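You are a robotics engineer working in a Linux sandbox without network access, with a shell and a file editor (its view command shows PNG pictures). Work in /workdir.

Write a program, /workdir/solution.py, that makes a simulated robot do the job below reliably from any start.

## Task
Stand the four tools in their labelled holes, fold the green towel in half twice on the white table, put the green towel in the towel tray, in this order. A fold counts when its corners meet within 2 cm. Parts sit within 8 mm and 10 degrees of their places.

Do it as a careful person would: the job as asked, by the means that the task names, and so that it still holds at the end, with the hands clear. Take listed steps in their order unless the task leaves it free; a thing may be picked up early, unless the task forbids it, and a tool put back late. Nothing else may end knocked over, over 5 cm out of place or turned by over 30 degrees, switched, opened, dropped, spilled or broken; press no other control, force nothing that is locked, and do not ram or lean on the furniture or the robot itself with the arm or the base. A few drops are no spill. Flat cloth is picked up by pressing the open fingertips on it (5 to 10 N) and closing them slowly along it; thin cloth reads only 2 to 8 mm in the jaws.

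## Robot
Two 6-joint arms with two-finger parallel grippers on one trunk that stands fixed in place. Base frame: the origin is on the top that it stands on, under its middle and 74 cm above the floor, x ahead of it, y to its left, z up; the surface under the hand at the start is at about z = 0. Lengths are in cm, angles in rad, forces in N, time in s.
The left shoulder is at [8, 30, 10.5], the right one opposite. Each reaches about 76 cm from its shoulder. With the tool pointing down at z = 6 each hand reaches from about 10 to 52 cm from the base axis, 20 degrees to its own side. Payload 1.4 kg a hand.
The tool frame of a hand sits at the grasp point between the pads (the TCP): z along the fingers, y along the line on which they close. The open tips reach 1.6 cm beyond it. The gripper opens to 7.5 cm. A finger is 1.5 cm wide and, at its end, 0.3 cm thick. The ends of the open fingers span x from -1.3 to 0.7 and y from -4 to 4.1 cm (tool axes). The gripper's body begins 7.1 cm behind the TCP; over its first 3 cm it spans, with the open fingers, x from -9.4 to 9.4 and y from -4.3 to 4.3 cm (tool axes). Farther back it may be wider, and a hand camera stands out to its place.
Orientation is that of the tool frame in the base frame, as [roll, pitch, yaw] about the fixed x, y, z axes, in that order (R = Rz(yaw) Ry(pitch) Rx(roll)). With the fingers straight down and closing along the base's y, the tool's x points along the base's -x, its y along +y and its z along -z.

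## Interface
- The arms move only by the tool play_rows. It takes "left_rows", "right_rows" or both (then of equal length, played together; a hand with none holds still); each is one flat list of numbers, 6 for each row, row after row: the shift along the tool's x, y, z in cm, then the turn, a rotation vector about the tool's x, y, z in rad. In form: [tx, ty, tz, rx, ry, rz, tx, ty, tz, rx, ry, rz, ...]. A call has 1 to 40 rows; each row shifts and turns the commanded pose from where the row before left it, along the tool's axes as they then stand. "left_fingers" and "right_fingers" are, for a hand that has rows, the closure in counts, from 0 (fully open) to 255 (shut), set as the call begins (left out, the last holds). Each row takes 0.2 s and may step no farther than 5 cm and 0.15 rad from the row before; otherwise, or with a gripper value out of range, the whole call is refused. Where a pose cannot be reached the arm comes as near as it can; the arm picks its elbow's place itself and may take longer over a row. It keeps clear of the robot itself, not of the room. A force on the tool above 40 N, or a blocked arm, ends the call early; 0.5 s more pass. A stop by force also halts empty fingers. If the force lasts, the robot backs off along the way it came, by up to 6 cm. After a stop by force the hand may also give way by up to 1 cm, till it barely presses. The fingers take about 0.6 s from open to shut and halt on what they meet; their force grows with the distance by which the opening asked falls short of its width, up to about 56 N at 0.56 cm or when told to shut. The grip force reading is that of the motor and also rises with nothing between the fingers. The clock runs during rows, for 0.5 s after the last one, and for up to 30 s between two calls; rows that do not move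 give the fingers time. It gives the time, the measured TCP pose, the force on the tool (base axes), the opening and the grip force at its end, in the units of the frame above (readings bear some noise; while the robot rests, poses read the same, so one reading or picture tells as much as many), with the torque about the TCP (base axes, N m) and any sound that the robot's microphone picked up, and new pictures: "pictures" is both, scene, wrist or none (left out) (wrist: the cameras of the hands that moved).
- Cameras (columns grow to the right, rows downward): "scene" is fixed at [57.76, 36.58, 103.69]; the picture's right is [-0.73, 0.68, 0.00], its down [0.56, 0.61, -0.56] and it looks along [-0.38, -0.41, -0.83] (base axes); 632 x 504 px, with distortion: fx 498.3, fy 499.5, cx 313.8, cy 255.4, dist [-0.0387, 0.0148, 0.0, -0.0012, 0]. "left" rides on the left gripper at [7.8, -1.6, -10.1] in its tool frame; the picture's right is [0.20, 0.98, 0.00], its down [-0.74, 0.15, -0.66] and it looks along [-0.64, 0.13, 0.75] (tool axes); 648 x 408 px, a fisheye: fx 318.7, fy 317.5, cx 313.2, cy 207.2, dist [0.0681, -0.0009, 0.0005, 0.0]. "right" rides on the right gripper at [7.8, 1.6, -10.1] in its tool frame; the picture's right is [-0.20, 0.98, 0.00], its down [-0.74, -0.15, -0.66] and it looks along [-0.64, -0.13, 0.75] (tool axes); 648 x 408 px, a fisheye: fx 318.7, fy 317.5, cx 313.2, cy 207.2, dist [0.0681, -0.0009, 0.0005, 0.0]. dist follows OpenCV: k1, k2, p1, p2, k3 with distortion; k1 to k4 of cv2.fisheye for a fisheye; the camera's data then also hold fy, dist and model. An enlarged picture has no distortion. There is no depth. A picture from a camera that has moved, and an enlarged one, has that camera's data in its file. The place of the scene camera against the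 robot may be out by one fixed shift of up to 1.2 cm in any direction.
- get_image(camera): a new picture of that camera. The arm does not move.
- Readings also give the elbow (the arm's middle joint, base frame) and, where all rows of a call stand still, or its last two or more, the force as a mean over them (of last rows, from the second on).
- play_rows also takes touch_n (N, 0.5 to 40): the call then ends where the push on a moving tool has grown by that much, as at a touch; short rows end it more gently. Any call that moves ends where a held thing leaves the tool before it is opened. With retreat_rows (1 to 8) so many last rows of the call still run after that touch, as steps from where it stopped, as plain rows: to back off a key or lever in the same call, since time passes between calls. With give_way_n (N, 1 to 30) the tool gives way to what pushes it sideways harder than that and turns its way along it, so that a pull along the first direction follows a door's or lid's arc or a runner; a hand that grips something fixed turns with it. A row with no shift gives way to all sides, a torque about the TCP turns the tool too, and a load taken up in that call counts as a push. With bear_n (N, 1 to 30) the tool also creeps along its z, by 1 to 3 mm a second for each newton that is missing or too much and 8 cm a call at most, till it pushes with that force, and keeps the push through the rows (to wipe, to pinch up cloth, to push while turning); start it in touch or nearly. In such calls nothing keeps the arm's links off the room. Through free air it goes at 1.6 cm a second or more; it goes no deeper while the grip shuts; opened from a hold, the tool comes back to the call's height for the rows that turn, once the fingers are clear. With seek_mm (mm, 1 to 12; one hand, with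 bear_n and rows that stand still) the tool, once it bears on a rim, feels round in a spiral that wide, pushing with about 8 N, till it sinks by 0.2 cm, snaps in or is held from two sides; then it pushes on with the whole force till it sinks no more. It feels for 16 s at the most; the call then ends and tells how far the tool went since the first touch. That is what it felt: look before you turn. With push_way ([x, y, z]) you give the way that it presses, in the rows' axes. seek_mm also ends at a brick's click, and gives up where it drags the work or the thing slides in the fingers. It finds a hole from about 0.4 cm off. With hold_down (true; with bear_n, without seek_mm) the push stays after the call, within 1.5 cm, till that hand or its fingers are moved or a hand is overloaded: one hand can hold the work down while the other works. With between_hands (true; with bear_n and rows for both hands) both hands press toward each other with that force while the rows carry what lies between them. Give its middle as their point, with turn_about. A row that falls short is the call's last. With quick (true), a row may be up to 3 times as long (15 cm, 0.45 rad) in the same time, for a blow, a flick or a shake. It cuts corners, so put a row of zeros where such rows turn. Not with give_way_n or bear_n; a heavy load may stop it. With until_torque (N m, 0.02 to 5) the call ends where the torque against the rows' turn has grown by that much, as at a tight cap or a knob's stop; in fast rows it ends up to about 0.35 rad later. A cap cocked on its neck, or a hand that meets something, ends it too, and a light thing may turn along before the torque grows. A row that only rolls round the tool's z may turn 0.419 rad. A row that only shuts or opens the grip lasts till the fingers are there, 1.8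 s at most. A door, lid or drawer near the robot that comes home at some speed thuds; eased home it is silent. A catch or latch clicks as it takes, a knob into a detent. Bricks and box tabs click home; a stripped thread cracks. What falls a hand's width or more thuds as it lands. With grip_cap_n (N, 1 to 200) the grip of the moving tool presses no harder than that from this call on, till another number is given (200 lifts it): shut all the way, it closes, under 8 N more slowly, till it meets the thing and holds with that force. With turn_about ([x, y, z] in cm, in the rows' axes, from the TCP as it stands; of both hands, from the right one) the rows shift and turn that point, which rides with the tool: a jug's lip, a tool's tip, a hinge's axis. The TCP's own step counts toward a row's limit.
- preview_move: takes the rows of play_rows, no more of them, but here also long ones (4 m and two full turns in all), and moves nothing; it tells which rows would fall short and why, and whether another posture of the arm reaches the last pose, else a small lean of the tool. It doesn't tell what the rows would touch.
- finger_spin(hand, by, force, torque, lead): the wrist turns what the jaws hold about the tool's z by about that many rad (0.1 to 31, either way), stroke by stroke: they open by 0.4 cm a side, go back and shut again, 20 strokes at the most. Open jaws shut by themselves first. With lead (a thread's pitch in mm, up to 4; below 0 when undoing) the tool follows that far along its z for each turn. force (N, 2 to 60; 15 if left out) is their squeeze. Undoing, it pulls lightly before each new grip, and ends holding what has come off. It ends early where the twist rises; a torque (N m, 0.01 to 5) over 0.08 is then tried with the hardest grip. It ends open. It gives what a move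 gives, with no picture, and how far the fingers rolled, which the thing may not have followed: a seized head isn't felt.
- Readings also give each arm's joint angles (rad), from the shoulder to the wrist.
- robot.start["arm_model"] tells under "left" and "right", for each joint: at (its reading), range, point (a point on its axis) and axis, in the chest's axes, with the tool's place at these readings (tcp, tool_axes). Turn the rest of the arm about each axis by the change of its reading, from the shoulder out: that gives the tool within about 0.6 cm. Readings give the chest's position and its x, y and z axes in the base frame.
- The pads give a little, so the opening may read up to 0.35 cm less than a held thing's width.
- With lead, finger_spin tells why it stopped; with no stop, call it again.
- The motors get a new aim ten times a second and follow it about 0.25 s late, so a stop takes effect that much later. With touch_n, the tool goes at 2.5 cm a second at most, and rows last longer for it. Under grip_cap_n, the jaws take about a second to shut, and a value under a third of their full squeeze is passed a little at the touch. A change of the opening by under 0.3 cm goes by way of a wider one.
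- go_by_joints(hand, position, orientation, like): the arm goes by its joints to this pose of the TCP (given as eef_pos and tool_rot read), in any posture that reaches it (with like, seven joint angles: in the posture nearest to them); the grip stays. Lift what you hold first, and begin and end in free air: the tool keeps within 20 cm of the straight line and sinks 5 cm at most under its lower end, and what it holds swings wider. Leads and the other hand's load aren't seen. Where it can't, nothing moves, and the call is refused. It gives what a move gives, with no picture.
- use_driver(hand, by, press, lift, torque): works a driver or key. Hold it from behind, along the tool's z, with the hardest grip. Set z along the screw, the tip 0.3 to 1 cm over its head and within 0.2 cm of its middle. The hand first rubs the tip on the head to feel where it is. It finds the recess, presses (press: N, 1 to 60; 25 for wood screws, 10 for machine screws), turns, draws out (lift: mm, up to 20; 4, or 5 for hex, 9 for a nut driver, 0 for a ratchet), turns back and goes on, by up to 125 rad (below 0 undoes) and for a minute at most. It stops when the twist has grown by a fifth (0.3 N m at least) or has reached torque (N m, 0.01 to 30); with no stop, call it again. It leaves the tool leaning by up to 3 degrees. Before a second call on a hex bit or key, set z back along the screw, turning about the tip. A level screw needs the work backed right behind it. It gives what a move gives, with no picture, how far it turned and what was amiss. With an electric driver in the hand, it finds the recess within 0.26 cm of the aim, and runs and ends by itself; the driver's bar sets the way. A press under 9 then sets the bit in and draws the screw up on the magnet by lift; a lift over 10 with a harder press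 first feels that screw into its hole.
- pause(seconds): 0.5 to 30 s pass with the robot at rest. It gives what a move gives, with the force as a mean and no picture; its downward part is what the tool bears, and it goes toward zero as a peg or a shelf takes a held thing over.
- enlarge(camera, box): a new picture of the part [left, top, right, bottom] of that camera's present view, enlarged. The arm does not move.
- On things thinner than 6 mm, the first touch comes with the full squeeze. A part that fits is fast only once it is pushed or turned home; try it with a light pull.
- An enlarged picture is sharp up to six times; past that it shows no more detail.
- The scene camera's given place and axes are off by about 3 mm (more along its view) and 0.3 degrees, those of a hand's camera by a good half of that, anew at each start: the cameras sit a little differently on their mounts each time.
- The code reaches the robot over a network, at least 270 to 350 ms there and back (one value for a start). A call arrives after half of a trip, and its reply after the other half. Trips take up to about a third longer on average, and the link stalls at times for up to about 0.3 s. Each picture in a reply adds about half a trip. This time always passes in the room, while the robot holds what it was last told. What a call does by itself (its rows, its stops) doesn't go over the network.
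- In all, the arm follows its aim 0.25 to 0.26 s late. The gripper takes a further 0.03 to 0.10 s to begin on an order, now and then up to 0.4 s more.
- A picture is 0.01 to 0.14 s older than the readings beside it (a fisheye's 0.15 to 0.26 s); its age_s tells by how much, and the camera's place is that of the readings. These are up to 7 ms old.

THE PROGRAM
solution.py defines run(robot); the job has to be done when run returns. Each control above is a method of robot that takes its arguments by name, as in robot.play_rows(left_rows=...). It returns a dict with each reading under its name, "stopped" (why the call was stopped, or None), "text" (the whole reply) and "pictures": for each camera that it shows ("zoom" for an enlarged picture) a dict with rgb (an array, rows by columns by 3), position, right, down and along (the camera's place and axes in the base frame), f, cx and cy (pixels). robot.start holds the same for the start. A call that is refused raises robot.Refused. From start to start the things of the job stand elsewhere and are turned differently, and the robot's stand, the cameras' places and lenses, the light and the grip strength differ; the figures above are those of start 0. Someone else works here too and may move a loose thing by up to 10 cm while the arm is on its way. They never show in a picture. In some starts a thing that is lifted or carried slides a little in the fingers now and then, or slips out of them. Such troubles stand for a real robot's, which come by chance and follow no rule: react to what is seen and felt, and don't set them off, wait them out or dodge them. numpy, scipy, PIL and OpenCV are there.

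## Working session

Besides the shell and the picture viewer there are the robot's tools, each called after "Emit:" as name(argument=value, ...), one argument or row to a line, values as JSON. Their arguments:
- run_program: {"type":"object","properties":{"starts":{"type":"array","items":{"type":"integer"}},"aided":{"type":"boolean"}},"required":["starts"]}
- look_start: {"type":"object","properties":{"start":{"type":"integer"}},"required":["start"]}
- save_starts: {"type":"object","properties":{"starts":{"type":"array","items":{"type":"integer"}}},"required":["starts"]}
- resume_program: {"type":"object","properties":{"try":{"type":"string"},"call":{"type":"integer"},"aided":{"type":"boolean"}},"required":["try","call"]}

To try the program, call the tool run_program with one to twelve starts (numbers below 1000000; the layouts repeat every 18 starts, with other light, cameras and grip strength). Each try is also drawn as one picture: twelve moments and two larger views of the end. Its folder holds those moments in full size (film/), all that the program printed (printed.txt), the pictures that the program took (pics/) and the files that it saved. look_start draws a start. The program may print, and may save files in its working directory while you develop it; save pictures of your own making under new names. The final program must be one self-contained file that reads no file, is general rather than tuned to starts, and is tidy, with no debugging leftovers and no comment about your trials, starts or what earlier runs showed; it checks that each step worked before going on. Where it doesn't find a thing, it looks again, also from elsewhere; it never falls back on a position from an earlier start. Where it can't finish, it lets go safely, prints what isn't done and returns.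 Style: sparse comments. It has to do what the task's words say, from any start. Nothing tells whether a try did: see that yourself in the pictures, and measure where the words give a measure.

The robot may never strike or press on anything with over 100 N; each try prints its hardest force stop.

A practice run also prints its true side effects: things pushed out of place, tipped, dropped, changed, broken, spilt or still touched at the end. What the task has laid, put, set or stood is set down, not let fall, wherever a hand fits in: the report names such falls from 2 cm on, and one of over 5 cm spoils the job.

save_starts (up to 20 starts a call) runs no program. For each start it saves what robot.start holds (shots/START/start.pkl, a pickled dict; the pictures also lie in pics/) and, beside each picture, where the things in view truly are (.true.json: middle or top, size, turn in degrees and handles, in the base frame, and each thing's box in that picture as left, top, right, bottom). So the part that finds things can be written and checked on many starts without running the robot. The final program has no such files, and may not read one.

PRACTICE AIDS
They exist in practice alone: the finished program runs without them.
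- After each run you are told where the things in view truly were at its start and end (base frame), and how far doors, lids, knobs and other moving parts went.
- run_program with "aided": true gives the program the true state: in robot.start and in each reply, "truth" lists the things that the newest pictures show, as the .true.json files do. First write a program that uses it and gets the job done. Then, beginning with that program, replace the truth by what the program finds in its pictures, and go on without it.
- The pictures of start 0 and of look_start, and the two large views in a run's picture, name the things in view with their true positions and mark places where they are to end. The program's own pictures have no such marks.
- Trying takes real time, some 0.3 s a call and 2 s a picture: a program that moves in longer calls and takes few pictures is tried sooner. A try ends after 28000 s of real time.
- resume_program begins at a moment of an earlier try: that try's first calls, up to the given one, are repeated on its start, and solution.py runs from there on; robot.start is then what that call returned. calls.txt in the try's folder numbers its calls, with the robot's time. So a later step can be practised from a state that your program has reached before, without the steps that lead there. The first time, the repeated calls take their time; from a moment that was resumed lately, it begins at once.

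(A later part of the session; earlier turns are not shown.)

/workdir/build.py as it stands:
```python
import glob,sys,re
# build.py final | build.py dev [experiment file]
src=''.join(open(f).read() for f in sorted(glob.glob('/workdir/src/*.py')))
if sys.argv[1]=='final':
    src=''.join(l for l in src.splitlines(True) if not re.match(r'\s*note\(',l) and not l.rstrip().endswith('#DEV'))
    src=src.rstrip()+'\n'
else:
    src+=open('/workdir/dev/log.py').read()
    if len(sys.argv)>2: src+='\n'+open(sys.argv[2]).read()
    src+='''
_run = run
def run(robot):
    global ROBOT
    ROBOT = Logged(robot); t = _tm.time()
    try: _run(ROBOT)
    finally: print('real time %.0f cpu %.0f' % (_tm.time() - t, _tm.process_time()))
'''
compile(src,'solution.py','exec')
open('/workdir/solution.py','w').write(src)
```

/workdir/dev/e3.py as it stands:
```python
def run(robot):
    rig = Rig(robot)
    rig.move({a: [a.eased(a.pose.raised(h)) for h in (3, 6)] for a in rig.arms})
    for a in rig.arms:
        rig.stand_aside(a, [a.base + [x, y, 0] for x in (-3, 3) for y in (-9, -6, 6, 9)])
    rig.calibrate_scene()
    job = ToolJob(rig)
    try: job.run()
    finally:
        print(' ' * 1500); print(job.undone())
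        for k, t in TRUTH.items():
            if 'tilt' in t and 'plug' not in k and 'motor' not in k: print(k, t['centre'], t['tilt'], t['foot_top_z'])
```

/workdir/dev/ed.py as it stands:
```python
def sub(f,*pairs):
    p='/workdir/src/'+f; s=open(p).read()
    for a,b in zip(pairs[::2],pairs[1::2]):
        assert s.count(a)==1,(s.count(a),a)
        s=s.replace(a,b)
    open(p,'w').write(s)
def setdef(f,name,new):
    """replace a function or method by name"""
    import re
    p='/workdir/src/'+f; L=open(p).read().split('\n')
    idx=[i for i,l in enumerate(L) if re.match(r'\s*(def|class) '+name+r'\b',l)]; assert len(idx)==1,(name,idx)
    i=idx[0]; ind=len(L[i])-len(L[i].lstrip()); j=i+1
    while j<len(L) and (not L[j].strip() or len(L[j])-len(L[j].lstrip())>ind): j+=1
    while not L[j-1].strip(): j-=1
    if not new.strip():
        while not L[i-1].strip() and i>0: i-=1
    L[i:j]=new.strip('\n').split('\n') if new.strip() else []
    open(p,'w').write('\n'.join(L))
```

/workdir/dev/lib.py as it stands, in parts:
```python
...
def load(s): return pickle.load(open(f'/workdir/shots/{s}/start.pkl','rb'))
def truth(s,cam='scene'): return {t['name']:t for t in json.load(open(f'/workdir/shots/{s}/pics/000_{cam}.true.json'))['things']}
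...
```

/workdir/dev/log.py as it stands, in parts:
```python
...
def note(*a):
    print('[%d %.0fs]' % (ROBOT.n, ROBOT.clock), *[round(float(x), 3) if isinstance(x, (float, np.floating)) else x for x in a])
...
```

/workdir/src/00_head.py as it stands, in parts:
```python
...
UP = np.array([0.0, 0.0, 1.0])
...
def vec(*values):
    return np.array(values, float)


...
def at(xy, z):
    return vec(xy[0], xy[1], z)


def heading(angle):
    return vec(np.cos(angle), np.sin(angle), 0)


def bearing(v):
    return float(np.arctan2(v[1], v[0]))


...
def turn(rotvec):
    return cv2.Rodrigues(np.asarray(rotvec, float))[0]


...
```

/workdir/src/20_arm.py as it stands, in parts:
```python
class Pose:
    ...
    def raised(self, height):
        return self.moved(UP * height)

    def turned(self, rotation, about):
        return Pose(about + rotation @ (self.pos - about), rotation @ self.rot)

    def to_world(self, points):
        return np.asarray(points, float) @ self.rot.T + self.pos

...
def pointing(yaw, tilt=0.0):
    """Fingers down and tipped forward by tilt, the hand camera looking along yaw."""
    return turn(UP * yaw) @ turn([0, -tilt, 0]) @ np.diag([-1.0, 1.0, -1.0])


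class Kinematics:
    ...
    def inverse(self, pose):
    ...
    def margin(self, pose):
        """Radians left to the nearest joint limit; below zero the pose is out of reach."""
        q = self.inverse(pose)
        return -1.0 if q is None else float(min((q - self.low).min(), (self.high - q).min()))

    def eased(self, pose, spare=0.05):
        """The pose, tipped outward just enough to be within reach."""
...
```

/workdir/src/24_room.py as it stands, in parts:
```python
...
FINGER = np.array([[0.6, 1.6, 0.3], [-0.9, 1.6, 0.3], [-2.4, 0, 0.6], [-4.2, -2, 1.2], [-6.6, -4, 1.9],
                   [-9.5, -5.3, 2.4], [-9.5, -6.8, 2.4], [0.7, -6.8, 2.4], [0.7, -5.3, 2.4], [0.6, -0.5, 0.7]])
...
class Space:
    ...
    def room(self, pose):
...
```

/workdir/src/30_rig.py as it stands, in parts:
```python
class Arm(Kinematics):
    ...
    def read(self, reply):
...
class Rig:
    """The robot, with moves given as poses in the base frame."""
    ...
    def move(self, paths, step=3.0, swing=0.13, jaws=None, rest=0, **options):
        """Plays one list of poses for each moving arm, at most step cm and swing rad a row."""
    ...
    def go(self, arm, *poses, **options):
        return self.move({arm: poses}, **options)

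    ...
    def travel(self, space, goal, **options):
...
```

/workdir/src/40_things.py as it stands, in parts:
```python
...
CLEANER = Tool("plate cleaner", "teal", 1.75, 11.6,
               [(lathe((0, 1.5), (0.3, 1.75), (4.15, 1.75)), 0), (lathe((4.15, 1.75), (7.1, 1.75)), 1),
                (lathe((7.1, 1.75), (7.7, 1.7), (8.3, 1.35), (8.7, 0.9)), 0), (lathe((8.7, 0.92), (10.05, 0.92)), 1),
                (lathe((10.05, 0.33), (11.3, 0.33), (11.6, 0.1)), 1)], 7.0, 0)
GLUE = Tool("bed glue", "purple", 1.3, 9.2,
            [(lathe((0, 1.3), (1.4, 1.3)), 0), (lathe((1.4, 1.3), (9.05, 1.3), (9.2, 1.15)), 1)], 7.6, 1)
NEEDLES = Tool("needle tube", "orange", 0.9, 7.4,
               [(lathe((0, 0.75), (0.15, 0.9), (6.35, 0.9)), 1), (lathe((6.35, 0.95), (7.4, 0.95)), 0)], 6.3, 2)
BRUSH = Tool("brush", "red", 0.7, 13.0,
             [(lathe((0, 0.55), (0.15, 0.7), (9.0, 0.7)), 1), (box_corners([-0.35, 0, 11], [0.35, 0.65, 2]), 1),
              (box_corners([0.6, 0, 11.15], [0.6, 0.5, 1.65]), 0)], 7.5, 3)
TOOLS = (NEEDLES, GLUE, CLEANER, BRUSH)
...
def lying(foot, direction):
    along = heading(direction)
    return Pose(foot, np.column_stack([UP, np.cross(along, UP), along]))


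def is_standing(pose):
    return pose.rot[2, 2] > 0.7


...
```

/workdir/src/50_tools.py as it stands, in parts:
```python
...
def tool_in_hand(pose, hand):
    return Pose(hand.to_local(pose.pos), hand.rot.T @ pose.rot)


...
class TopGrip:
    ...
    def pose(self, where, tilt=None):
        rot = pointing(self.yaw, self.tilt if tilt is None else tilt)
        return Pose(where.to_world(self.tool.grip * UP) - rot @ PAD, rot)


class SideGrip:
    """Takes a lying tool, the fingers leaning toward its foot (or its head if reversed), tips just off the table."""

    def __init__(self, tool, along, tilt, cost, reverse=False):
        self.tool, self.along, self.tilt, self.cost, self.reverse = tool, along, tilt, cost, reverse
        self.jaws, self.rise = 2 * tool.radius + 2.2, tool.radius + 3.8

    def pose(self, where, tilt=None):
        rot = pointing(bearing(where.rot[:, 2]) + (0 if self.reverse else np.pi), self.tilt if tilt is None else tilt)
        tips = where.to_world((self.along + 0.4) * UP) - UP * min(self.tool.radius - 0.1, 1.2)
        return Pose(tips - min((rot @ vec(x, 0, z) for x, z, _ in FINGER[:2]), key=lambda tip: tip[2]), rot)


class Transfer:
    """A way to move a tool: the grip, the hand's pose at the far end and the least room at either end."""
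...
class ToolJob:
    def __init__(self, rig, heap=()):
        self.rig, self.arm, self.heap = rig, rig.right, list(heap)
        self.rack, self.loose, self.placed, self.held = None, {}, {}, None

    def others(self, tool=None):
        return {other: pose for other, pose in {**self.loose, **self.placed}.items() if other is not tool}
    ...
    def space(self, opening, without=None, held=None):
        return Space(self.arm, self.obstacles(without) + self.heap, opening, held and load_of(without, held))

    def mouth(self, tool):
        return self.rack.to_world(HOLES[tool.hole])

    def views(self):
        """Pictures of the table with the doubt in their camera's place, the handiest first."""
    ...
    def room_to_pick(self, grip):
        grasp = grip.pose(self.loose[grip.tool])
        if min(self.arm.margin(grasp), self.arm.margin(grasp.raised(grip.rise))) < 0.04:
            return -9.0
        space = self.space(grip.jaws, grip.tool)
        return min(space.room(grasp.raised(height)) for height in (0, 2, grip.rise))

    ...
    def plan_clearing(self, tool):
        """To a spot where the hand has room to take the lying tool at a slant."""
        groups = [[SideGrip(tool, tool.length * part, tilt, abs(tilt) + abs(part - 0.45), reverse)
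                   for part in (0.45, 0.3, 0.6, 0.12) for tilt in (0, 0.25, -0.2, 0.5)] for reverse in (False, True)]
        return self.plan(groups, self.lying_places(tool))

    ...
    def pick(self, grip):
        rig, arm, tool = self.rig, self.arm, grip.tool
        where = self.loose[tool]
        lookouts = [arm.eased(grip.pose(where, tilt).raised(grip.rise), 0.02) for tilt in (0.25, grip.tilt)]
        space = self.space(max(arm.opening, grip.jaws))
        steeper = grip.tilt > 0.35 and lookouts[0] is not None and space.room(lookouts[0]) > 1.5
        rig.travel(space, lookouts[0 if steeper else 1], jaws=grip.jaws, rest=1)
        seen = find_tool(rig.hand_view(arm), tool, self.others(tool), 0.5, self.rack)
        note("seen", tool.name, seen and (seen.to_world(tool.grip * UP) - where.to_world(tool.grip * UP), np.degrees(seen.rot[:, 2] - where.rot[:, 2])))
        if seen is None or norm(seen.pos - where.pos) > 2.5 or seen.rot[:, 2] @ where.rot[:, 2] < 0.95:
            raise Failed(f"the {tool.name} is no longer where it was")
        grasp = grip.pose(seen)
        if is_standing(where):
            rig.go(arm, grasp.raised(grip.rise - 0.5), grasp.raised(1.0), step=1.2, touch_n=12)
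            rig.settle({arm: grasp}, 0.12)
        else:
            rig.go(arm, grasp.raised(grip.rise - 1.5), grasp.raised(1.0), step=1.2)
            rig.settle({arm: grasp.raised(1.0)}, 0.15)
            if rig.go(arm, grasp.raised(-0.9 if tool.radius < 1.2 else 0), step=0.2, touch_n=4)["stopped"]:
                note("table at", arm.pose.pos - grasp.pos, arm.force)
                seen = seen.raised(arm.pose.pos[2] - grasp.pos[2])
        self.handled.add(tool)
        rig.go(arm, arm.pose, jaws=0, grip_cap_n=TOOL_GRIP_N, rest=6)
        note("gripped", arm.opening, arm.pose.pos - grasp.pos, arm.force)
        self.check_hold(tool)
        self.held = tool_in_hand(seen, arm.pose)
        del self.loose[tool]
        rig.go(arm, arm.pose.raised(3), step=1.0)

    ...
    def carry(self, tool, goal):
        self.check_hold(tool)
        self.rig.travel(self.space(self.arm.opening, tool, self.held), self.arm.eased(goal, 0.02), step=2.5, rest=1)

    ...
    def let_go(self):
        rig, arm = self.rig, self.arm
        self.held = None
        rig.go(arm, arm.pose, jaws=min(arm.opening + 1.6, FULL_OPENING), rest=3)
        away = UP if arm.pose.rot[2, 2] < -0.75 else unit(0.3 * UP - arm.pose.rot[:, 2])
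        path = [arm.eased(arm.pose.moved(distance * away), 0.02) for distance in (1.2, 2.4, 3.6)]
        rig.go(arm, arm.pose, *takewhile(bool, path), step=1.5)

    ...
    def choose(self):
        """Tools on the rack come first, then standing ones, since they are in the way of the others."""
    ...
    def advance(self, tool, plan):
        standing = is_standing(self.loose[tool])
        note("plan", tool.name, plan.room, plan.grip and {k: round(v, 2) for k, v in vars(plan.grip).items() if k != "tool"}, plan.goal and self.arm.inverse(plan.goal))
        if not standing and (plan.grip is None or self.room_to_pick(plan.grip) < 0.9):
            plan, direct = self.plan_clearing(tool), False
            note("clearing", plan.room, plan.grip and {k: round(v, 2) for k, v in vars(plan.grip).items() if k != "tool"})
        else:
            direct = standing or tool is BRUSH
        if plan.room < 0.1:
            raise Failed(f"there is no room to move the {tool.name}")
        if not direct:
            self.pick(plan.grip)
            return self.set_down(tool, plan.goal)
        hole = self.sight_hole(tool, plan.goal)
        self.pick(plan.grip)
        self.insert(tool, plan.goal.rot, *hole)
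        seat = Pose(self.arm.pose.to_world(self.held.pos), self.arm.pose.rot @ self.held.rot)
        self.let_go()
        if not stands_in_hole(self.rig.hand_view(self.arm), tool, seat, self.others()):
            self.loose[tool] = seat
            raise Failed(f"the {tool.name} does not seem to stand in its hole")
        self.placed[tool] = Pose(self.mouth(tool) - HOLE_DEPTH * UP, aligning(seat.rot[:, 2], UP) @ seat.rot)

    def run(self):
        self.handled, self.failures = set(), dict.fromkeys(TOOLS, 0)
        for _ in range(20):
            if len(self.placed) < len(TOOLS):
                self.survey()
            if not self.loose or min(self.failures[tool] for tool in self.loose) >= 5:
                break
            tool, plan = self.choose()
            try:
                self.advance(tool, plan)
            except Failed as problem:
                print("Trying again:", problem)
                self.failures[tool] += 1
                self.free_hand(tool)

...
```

```bash
cd /workdir; cat >> dev/lib.py <<'E'
class Fake:
    """kinematics only"""
    def __init__(s,d):
        s.start=d; s.arms={n:Arm(n,d) for n in ('left','right')}; s.rows=0; s.worst=9
    def get_image(s,camera): return {'pictures':s.start['pictures']}
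    def play_rows(s,**k):
        r={'stopped':None}
        for n,a in s.arms.items():
            for row in np.reshape(k.get(n+'_rows',[]),(-1,6)):
                a.pose=Pose(a.pose.to_world(row[:3]),a.pose.rot@turn(row[3:])); s.rows+=1; s.worst=min(s.worst,a.margin(a.pose))
            if n+'_fingers' in k: a.opening=7.5*(1-k[n+'_fingers']/255)
            q=np.zeros(7); q[a.USED]=a.inverse(a.pose)*a.sign+a.ZERO
            r.update({n+'_eef_pos':a.pose.pos,n+'_tool_rot':Rotation.from_matrix(a.pose.rot).as_euler('xyz'),n+'_joint angles':q,n+'_ft_force':[0,0,0],n+'_gripper_width':a.opening})
        return r
E
cat > dev/a11.py <<'E'
from lib import *
import lib,time
N={CLEANER:'plate cleaner bottle',GLUE:'bed glue tube',NEEDLES:'nozzle needle tube',BRUSH:'nozzle brush'}
def tpose(t):
    if t['tilt']==0: return Pose(at(t['centre'],0),np.eye(3))
    a=np.radians(t['yaw']-90); return lying(at(t['centre'],.7)-6.5*heading(a),a)
lib.note=lambda *a:print('r%d%d%d/%.1f'%a[1:],end=' ') if a[0]=='route' and a[4]<-0.1 else 0
def dry(j,rig):
    for _ in range(9):
        if not j.loose: break
        next(j.views())
        t,p=j.choose(); kind='in' if is_standing(j.loose[t]) or t is BRUSH else 'stand'
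        if not is_standing(j.loose[t]) and (p.grip is None or j.room_to_pick(p.grip)<0.9): p=j.plan_clearing(t); kind='clear'
        print('\n   ',t.name,kind,'%.1f'%p.room,p.grip and p.grip.tilt,p.goal and j.arm.inverse(p.goal),end=' ')
        if p.room<0.1: break
        if kind=='in': rig.travel(j.space(2*t.radius+2.2),j.arm.eased(p.goal.raised(1),0.02),jaws=2*t.radius+2.2)
        g=p.grip.pose(j.loose[t]); rig.travel(j.space(p.grip.jaws),j.arm.eased(g.raised(p.grip.rise),0.02)); j.held=tool_in_hand(j.loose.pop(t),g)
        rig.go(j.arm,g,g.raised(3),jaws=2*t.radius-0.1); j.carry(t,p.goal.raised(2.2)); held=j.held
        rig.go(j.arm,p.goal.raised(-3 if kind=='in' else 0)); pose=Pose(j.arm.pose.to_world(held.pos),j.arm.pose.rot@held.rot); j.let_go()
        (j.placed if kind=='in' else j.loose)[t]=pose
if __name__=='__main__':
  for s in eval(sys.argv[1]):
    t0=time.time(); rig=Rig(Fake(load(s))); print('\n',s,end=' '); T=truth(s); j=ToolJob(rig); rig.zoom=lambda p:None
    j.handled, j.failures = set(), dict.fromkeys(TOOLS, 0)
    rig.move({a: [a.eased(a.pose.raised(h)) for h in (3, 6)] for a in rig.arms})
    for t in N: j.loose[t]=tpose(T[N[t]])
    j.rack=Pose([15.5,-46.45,0],np.eye(3))
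    try: dry(j,rig)
    except Failed as e: print('FAILED',e)
    print('%.0fs'%(time.time()-t0),'%.2f'%rig.robot.worst,end='')
E
cd dev; python3 a11.py "range(0,18,2)" > /tmp/o1 2>&1 & cd /workdir/dev; python3 a11.py "range(1,18,2)" > /tmp/o2 2>&1; wait; cat /tmp/o1 /tmp/o2 | grep -v -E "^    (needle tube|bed glue) in 1\.[56] [0-9.]+ \[[^r]*$"
```

```text
 0 
    plate cleaner in 1.6 0.3 [-1.17 -0.19  0.51  0.98  0.11  0.35] 
    brush in 1.6 0.68 [ 0.39 -0.06  0.9   1.42  0.61 -0.6 ] 2s 0.02
 2 
    plate cleaner in 1.6 0.3 [-1.18 -0.2   0.51  0.96 -0.02 -0.07] r010/-0.2 
    brush in 0.5 0.52 [ 0.43  0.15  0.92  1.39  0.66 -0.46] 2s 0.03
 4 
    plate cleaner in 1.6 0.3 [-1.17 -0.2   0.51  0.97  0.06  0.21] 
    brush in 1.5 0.6 [ 0.42  0.03  0.91  1.42  0.64 -0.53] 1s 0.02
 6 
    plate cleaner in 1.6 0.3 [-1.18 -0.2   0.51  0.96  0.01  0.04] 
    brush in 1.6 0.68 [ 0.39 -0.06  0.9   1.42  0.61 -0.6 ] 2s 0.02
 8 
    plate cleaner in 1.6 0.3 [-1.18 -0.2   0.51  0.96 -0.01 -0.05] r010/-0.2 
    brush clear 0.2 -0.2 [-0.37  0.6  -0.05  1.22 -0.    0.  ] 
    brush in 1.6 0.68 [ 0.39 -0.06  0.9   1.42  0.61 -0.6 ] 2s 0.02
 10 
    plate cleaner in 1.6 0.3 [-1.18 -0.2   0.51  0.96 -0.01 -0.03] 
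    brush clear 1.5 0 [-0.37  0.24  0.43  0.9  -0.   -0.  ] 
    brush in 1.6 0.68 [ 0.39 -0.06  0.9   1.42  0.61 -0.6 ] 2s 0.02
 12 
    plate cleaner in 1.6 0.3 [-1.18 -0.2   0.51  0.96 -0.   -0.  ] r110/-0.1 
    brush in 1.6 0.68 [ 0.39 -0.06  0.9   1.42  0.61 -0.6 ] 1s 0.02
 14 
    plate cleaner in 1.6 0.3 [-1.18 -0.2   0.51  0.96  0.03  0.08] 
    brush clear 1.6 0 [-0.37  0.31  0.34  0.93 -0.    0.  ] 
    brush in 1.6 0.68 [ 0.39 -0.06  0.9   1.42  0.61 -0.6 ] 2s 0.02
 16 
    plate cleaner in 1.6 0.3 [-1.18 -0.2   0.51  0.96  0.02  0.08] 
    brush in 1.6 0.68 [ 0.39 -0.06  0.9   1.42  0.61 -0.6 ] 2s 0.02
 1 
    plate cleaner in 1.6 0.3 [-1.18 -0.2   0.51  0.96  0.02  0.05] 
    brush clear 1.6 0 [-0.37  0.37  0.25  0.95 -0.   -0.  ] 
    brush in 1.6 0.68 [ 0.39 -0.06  0.9   1.42  0.61 -0.6 ] 2s 0.02
 3 
    plate cleaner in 1.6 0.3 [-1.18 -0.2   0.51  0.96  0.    0.01] 
    brush clear -9.0 None None 1s 0.06
 5 
    needle tube in 1.4 0 [-1.02 -0.24  0.58  1.24 -0.    0.2 ] 
    plate cleaner in 1.6 0.3 [-1.18 -0.2   0.51  0.96  0.02  0.06] 
    brush in 1.6 0.68 [ 0.39 -0.06  0.9   1.42  0.61 -0.6 ] 2s 0.02
 7 
    plate cleaner in 1.6 0.3 [-1.18 -0.2   0.51  0.96  0.02  0.07] 
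    brush in 1.6 0.68 [ 0.39 -0.06  0.9   1.42  0.61 -0.6 ] 1s 0.02
 9 
    plate cleaner in 1.6 0.3 [-1.19 -0.2   0.51  0.96 -0.03 -0.08] 
    brush in 1.6 0.68 [ 0.39 -0.06  0.9   1.42  0.61 -0.6 ] 2s 0.02
 11 
    plate cleaner in 1.6 0.3 [-1.18 -0.2   0.51  0.96  0.01  0.02] 
    brush in 1.6 0.68 [ 0.39 -0.06  0.9   1.42  0.61 -0.6 ] 2s 0.02
 13 
    plate cleaner in 1.6 0.3 [-1.18 -0.2   0.51  0.96  0.01  0.04] 
    brush in 0.5 0.52 [ 0.43  0.15  0.92  1.39  0.66 -0.46] 2s 0.03
 15 
    plate cleaner in 1.6 0.3 [-1.18 -0.2   0.51  0.96  0.    0.  ] 
    brush clear 1.5 0 [-0.37  0.31  0.34  0.93 -0.   -0.  ] 
    brush in 1.6 0.68 [ 0.39 -0.06  0.9   1.42  0.61 -0.6 ] 2s 0.02
 17 
    plate cleaner in 1.6 0.3 [-1.18 -0.2   0.51  0.96  0.02  0.05] 
    brush clear 1.6 0 [-0.37  0.31  0.34  0.93 -0.   -0.  ] 
    brush in 1.6 0.68 [ 0.39 -0.06  0.9   1.42  0.61 -0.6 ] 2s 0.02
```

```bash
cd /workdir/dev; cat > a19.py <<'E'
from a11 import *
for s in (3,8,2,13,1):
    rig=Rig(Fake(load(s))); T=truth(s); j=ToolJob(rig); j.rack=Pose([15.5,-46.45,0],np.eye(3)); j.loose[BRUSH]=w=tpose(T['nozzle brush'])
    for t in TOOLS[:3]: j.placed[t]=Pose(j.mouth(t)-3*UP,np.eye(3))
    print(s,w.pos,w.to_world(13*UP),[T[N[t]]['centre'][:2] for t in TOOLS[:3]])
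    if s not in (3,8): continue
    for lean in (0,0.12,0.24):
      for part in (0.12,0.3,0.45,0.6):
        out=[]
        for tilt in (-0.3,-0.15,0,0.25,0.5,0.68):
            g=SideGrip(BRUSH,13*part,tilt,0); P=g.pose(w); P=P.turned(turn(w.rot[:,2]*lean),w.to_world(13*part*UP)); sp=j.space(3.6,BRUSH)
            out.append(min(sp.room(P.raised(h)) for h in (0,2,4.5)))
        print('  ',lean,part,np.array(out))
E
python3 a19.py
```

```text
3 [ 34.22 -56.72   0.7 ] [ 21.38 -54.68   0.7 ] [[33.7, -40.3], [30.6, -31.3], [37.3, -34.4]]
   0 0.12 [-9.   -1.59 -1.5  -0.97 -0.3  -0.39]
   0 0.3 [-1.52 -1.36 -1.27 -0.76 -1.5  -2.28]
   0 0.45 [-1.32 -1.17 -1.09 -1.36 -2.52 -2.03]
   0 0.6 [-1.13 -0.99 -0.91 -2.52 -1.42 -1.75]
   0.12 0.12 [ 0.23  0.58  0.79  1.46  0.92 -0.53]
   0.12 0.3 [ 0.48  0.81  1.02  0.89 -1.03 -1.88]
   0.12 0.45 [ 0.67  1.    1.2  -0.65 -1.77 -1.69]
   0.12 0.6 [ 0.86  1.18  0.49 -1.42 -0.86 -1.05]
   0.24 0.12 [ 2.23  2.74  3.07  3.45  1.26 -0.66]
   0.24 0.3 [ 2.46  2.98  3.31  1.49 -0.48 -1.49]
   0.24 0.45 [ 2.46  3.17  2.62  0.05 -1.06 -1.33]
   0.24 0.6 [ 2.46  2.2   1.29 -1.29 -0.64 -1.1 ]
8 [ 32.03 -56.74   0.7 ] [ 19.37 -59.66   0.7 ] [[42.7, -36.2], [26.5, -30.3], [37.6, -27.2]]
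   0 0.12 [ 0.81 -0.04 -0.43 -1.88 -3.3  -4.26]
   0 0.3 [ 0.07 -0.78 -1.17 -2.63 -4.05 -5.03]
   0 0.45 [-0.55 -1.4  -1.79 -3.25 -4.68 -5.64]
   0 0.6 [-1.17 -2.02 -2.41 -3.86 -5.28 -6.24]
   0.12 0.12 [ 2.74  2.06  1.79  0.46 -1.   -2.09]
   0.12 0.3 [ 2.    1.31  1.04 -0.31 -1.78 -2.89]
   0.12 0.45 [ 1.37  0.68  0.41 -0.94 -2.43 -3.54]
   0.12 0.6 [ 0.74  0.05 -0.22 -1.58 -3.06 -4.17]
   0.24 0.12 [2.46 3.1  2.49 0.54 0.41 0.12]
   0.24 0.3 [ 2.46  1.25  0.61 -0.32  0.53 -0.7 ]
   0.24 0.45 [ 1.79  0.14 -0.45  0.1  -0.13 -1.38]
   0.24 0.6 [ 0.75 -0.15 -0.5   0.75 -0.79 -2.05]
2 [ 38.54 -52.8    0.7 ] [ 25.66 -54.6    0.7 ] [[38.6, -40.3], [33.1, -35.1], [38.5, -26.3]]
13 [ 36.43 -56.43   0.7 ] [ 24.37 -51.57   0.7 ] [[34.9, -39.1], [26.4, -33.5], [29.2, -26.0]]
1 [ 36.09 -53.95   0.7 ] [ 24.31 -59.45   0.7 ] [[34.8, -34.1], [36.1, -43.5], [26.2, -37.7]]
```

```bash
cd /workdir; python3 - <<'E'
exec(open('dev/ed.py').read())
setdef('50_tools.py','SideGrip','''
class SideGrip:
    """Takes a lying tool, the fingers slanting toward its foot (or its head if reversed), tips just off the table."""

    def __init__(self, tool, along, tilt, cost, lean=0.0, reverse=False):
        self.tool, self.along, self.tilt, self.cost, self.lean, self.reverse = tool, along, tilt, cost, lean, reverse
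        self.jaws, self.rise = 2 * tool.radius + 2.2, tool.radius + 3.8

    def pose(self, where, tilt=None):
        yaw = bearing(where.rot[:, 2]) + (0 if self.reverse else np.pi)
        rot = turn(self.lean * where.rot[:, 2]) @ pointing(yaw, self.tilt if tilt is None else tilt)
        tips = where.to_world((self.along + 0.4) * UP) - UP * min(self.tool.radius - 0.1 - 2 * abs(self.lean), 1.2)
        return Pose(tips - min((rot @ vec(x, 0, z) for x, z, _ in FINGER[:2]), key=lambda tip: tip[2]), rot)
''')
sub('50_tools.py','''        groups = [[SideGrip(tool, tool.length * part, tilt, abs(tilt) + abs(part - 0.45), reverse)
                   for part in (0.45, 0.3, 0.6, 0.12) for tilt in (0, 0.25, -0.2, 0.5)] for reverse in (False, True)]
''','''        ways = list(product((0.45, 0.3, 0.6, 0.15), (0, 0.25, -0.2, 0.5), (0, 0.14, -0.14)))
        groups = [[SideGrip(tool, tool.length * part, tilt, abs(tilt) + abs(part - 0.45) + 2 * abs(lean), lean, reverse)
                   for part, tilt, lean in ways] for reverse in (False, True)]
''','''        if not standing and (plan.grip is None or self.room_to_pick(plan.grip) < 0.9):
            plan, direct = self.plan_clearing(tool), False
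            note("clearing", plan.room, plan.grip and {k: round(v, 2) for k, v in vars(plan.grip).items() if k != "tool"})
        else:
            direct = standing or tool is BRUSH
''','''        direct = standing or tool is BRUSH
        if not standing and plan.room < 0.9 and self.handled.count(tool) % 3 < 2:
            clearing = self.plan_clearing(tool)
            note("clearing", clearing.room, clearing.grip and {k: round(v, 2) for k, v in vars(clearing.grip).items() if k != "tool"})
            if clearing.room > plan.room:
                plan, direct = clearing, False
''','self.handled.add(tool)','self.handled.append(tool)','self.handled, self.failures = set(), dict.fromkeys(TOOLS, 0)\n        for','for',
'''        self.rack, self.loose, self.placed, self.held = None, {}, {}, None
''','''        self.rack, self.loose, self.placed, self.held = None, {}, {}, None
        self.handled, self.failures = [], dict.fromkeys(TOOLS, 0)
''')
E
sed -i "s/(p.grip is None or j.room_to_pick(p.grip)<0.9)/p.room<0.9/; s/j.handled, j.failures = set(), dict.fromkeys(TOOLS, 0)/pass/" dev/a11.py
cat > dev/a20.py <<'E'
from a11 import *
rng=np.random.default_rng(int(sys.argv[1]))
for i in range(6):
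    rig=Rig(Fake(load(5))); j=ToolJob(rig); rig.zoom=lambda p:None; j.rack=Pose([15.5,-46.45,0],np.eye(3))
    t=TOOLS[i%3]; a=rng.uniform(-3.14,3.14); c=vec(rng.uniform(23,44),rng.uniform(-56,-26),t.radius)
    j.loose[t]=lying(c-t.length/2*heading(a),a); print('\n',c,round(a,1),end='')
    try: dry(j,rig)
    except Failed as e: print('FAILED',e)
E
cd dev; python3 a11.py "(2,3,8,13)" | grep -v -E "needle|glue|clean"; python3 a20.py 1 | grep -v " in 1.[56]"; cd ..; python3 build.py dev dev/e3.py
```

```text
 2 
    brush clear 1.6 0 [-0.37  0.31  0.34  0.93 -0.    0.  ] 
    brush in 1.6 0.68 [ 0.39 -0.06  0.9   1.42  0.61 -0.6 ] 2s 0.02
 3 
    brush clear 1.6 0 [-0.29  0.33  0.31  0.95  0.14  0.08] r11-2/-0.1 
    brush in 1.6 0.68 [ 0.39 -0.06  0.9   1.42  0.61 -0.6 ] 2s 0.02
 8 
    brush clear 1.5 0 [-0.29  0.38  0.24  0.97  0.14  0.07] 
    brush in 1.6 0.68 [ 0.39 -0.06  0.9   1.42  0.61 -0.6 ] 2s 0.02
 13 
    brush clear 1.6 0 [-0.29  0.31  0.33  0.94  0.14  0.08] r00-2/-0.1 
    brush in 1.6 0.68 [ 0.39 -0.06  0.9   1.42  0.61 -0.6 ] 2s 0.02

 [ 42.96 -51.68   0.9 ] 0.1
    needle tube clear 1.6 0 [-0.19  0.07  0.63  0.87 -0.   -1.76] 
    needle tube stand 1.6 0.68 [-0.89 -0.    0.93  0.67 -0.89  1.54] 
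 [ 29.55 -43.3    1.3 ] 2.8
    bed glue stand 1.5 0.52 [ 0.23  0.48  0.43  1.26  0.92 -0.86] 
 [ 31.59 -39.51   1.75] 2.1
    plate cleaner stand 1.6 0.68 [-0.8   0.39  0.44  1.23 -0.77  0.91] 
 [ 38.82 -39.86   0.9 ] -3.0
    needle tube stand 1.6 0.68 [ 0.17  0.51  0.31  1.31  0.74 -0.83] 
 [ 39.56 -46.9    1.3 ] -1.1
    bed glue clear 1.6 0 [-0.54  0.07  0.63  0.87 -0.    1.77] 
    bed glue stand 1.6 0.52 [ 0.29  0.19  0.8   0.78  1.04 -1.34] 
 [ 25.81 -43.91   1.75] -0.3
    plate cleaner clear 1.6 0 [-0.2   0.06  0.61  0.89 -0.   -1.77] 
    plate cleaner stand 1.6 0.68 [-0.88 -0.03  0.92  0.69 -0.89  1.57] 
```

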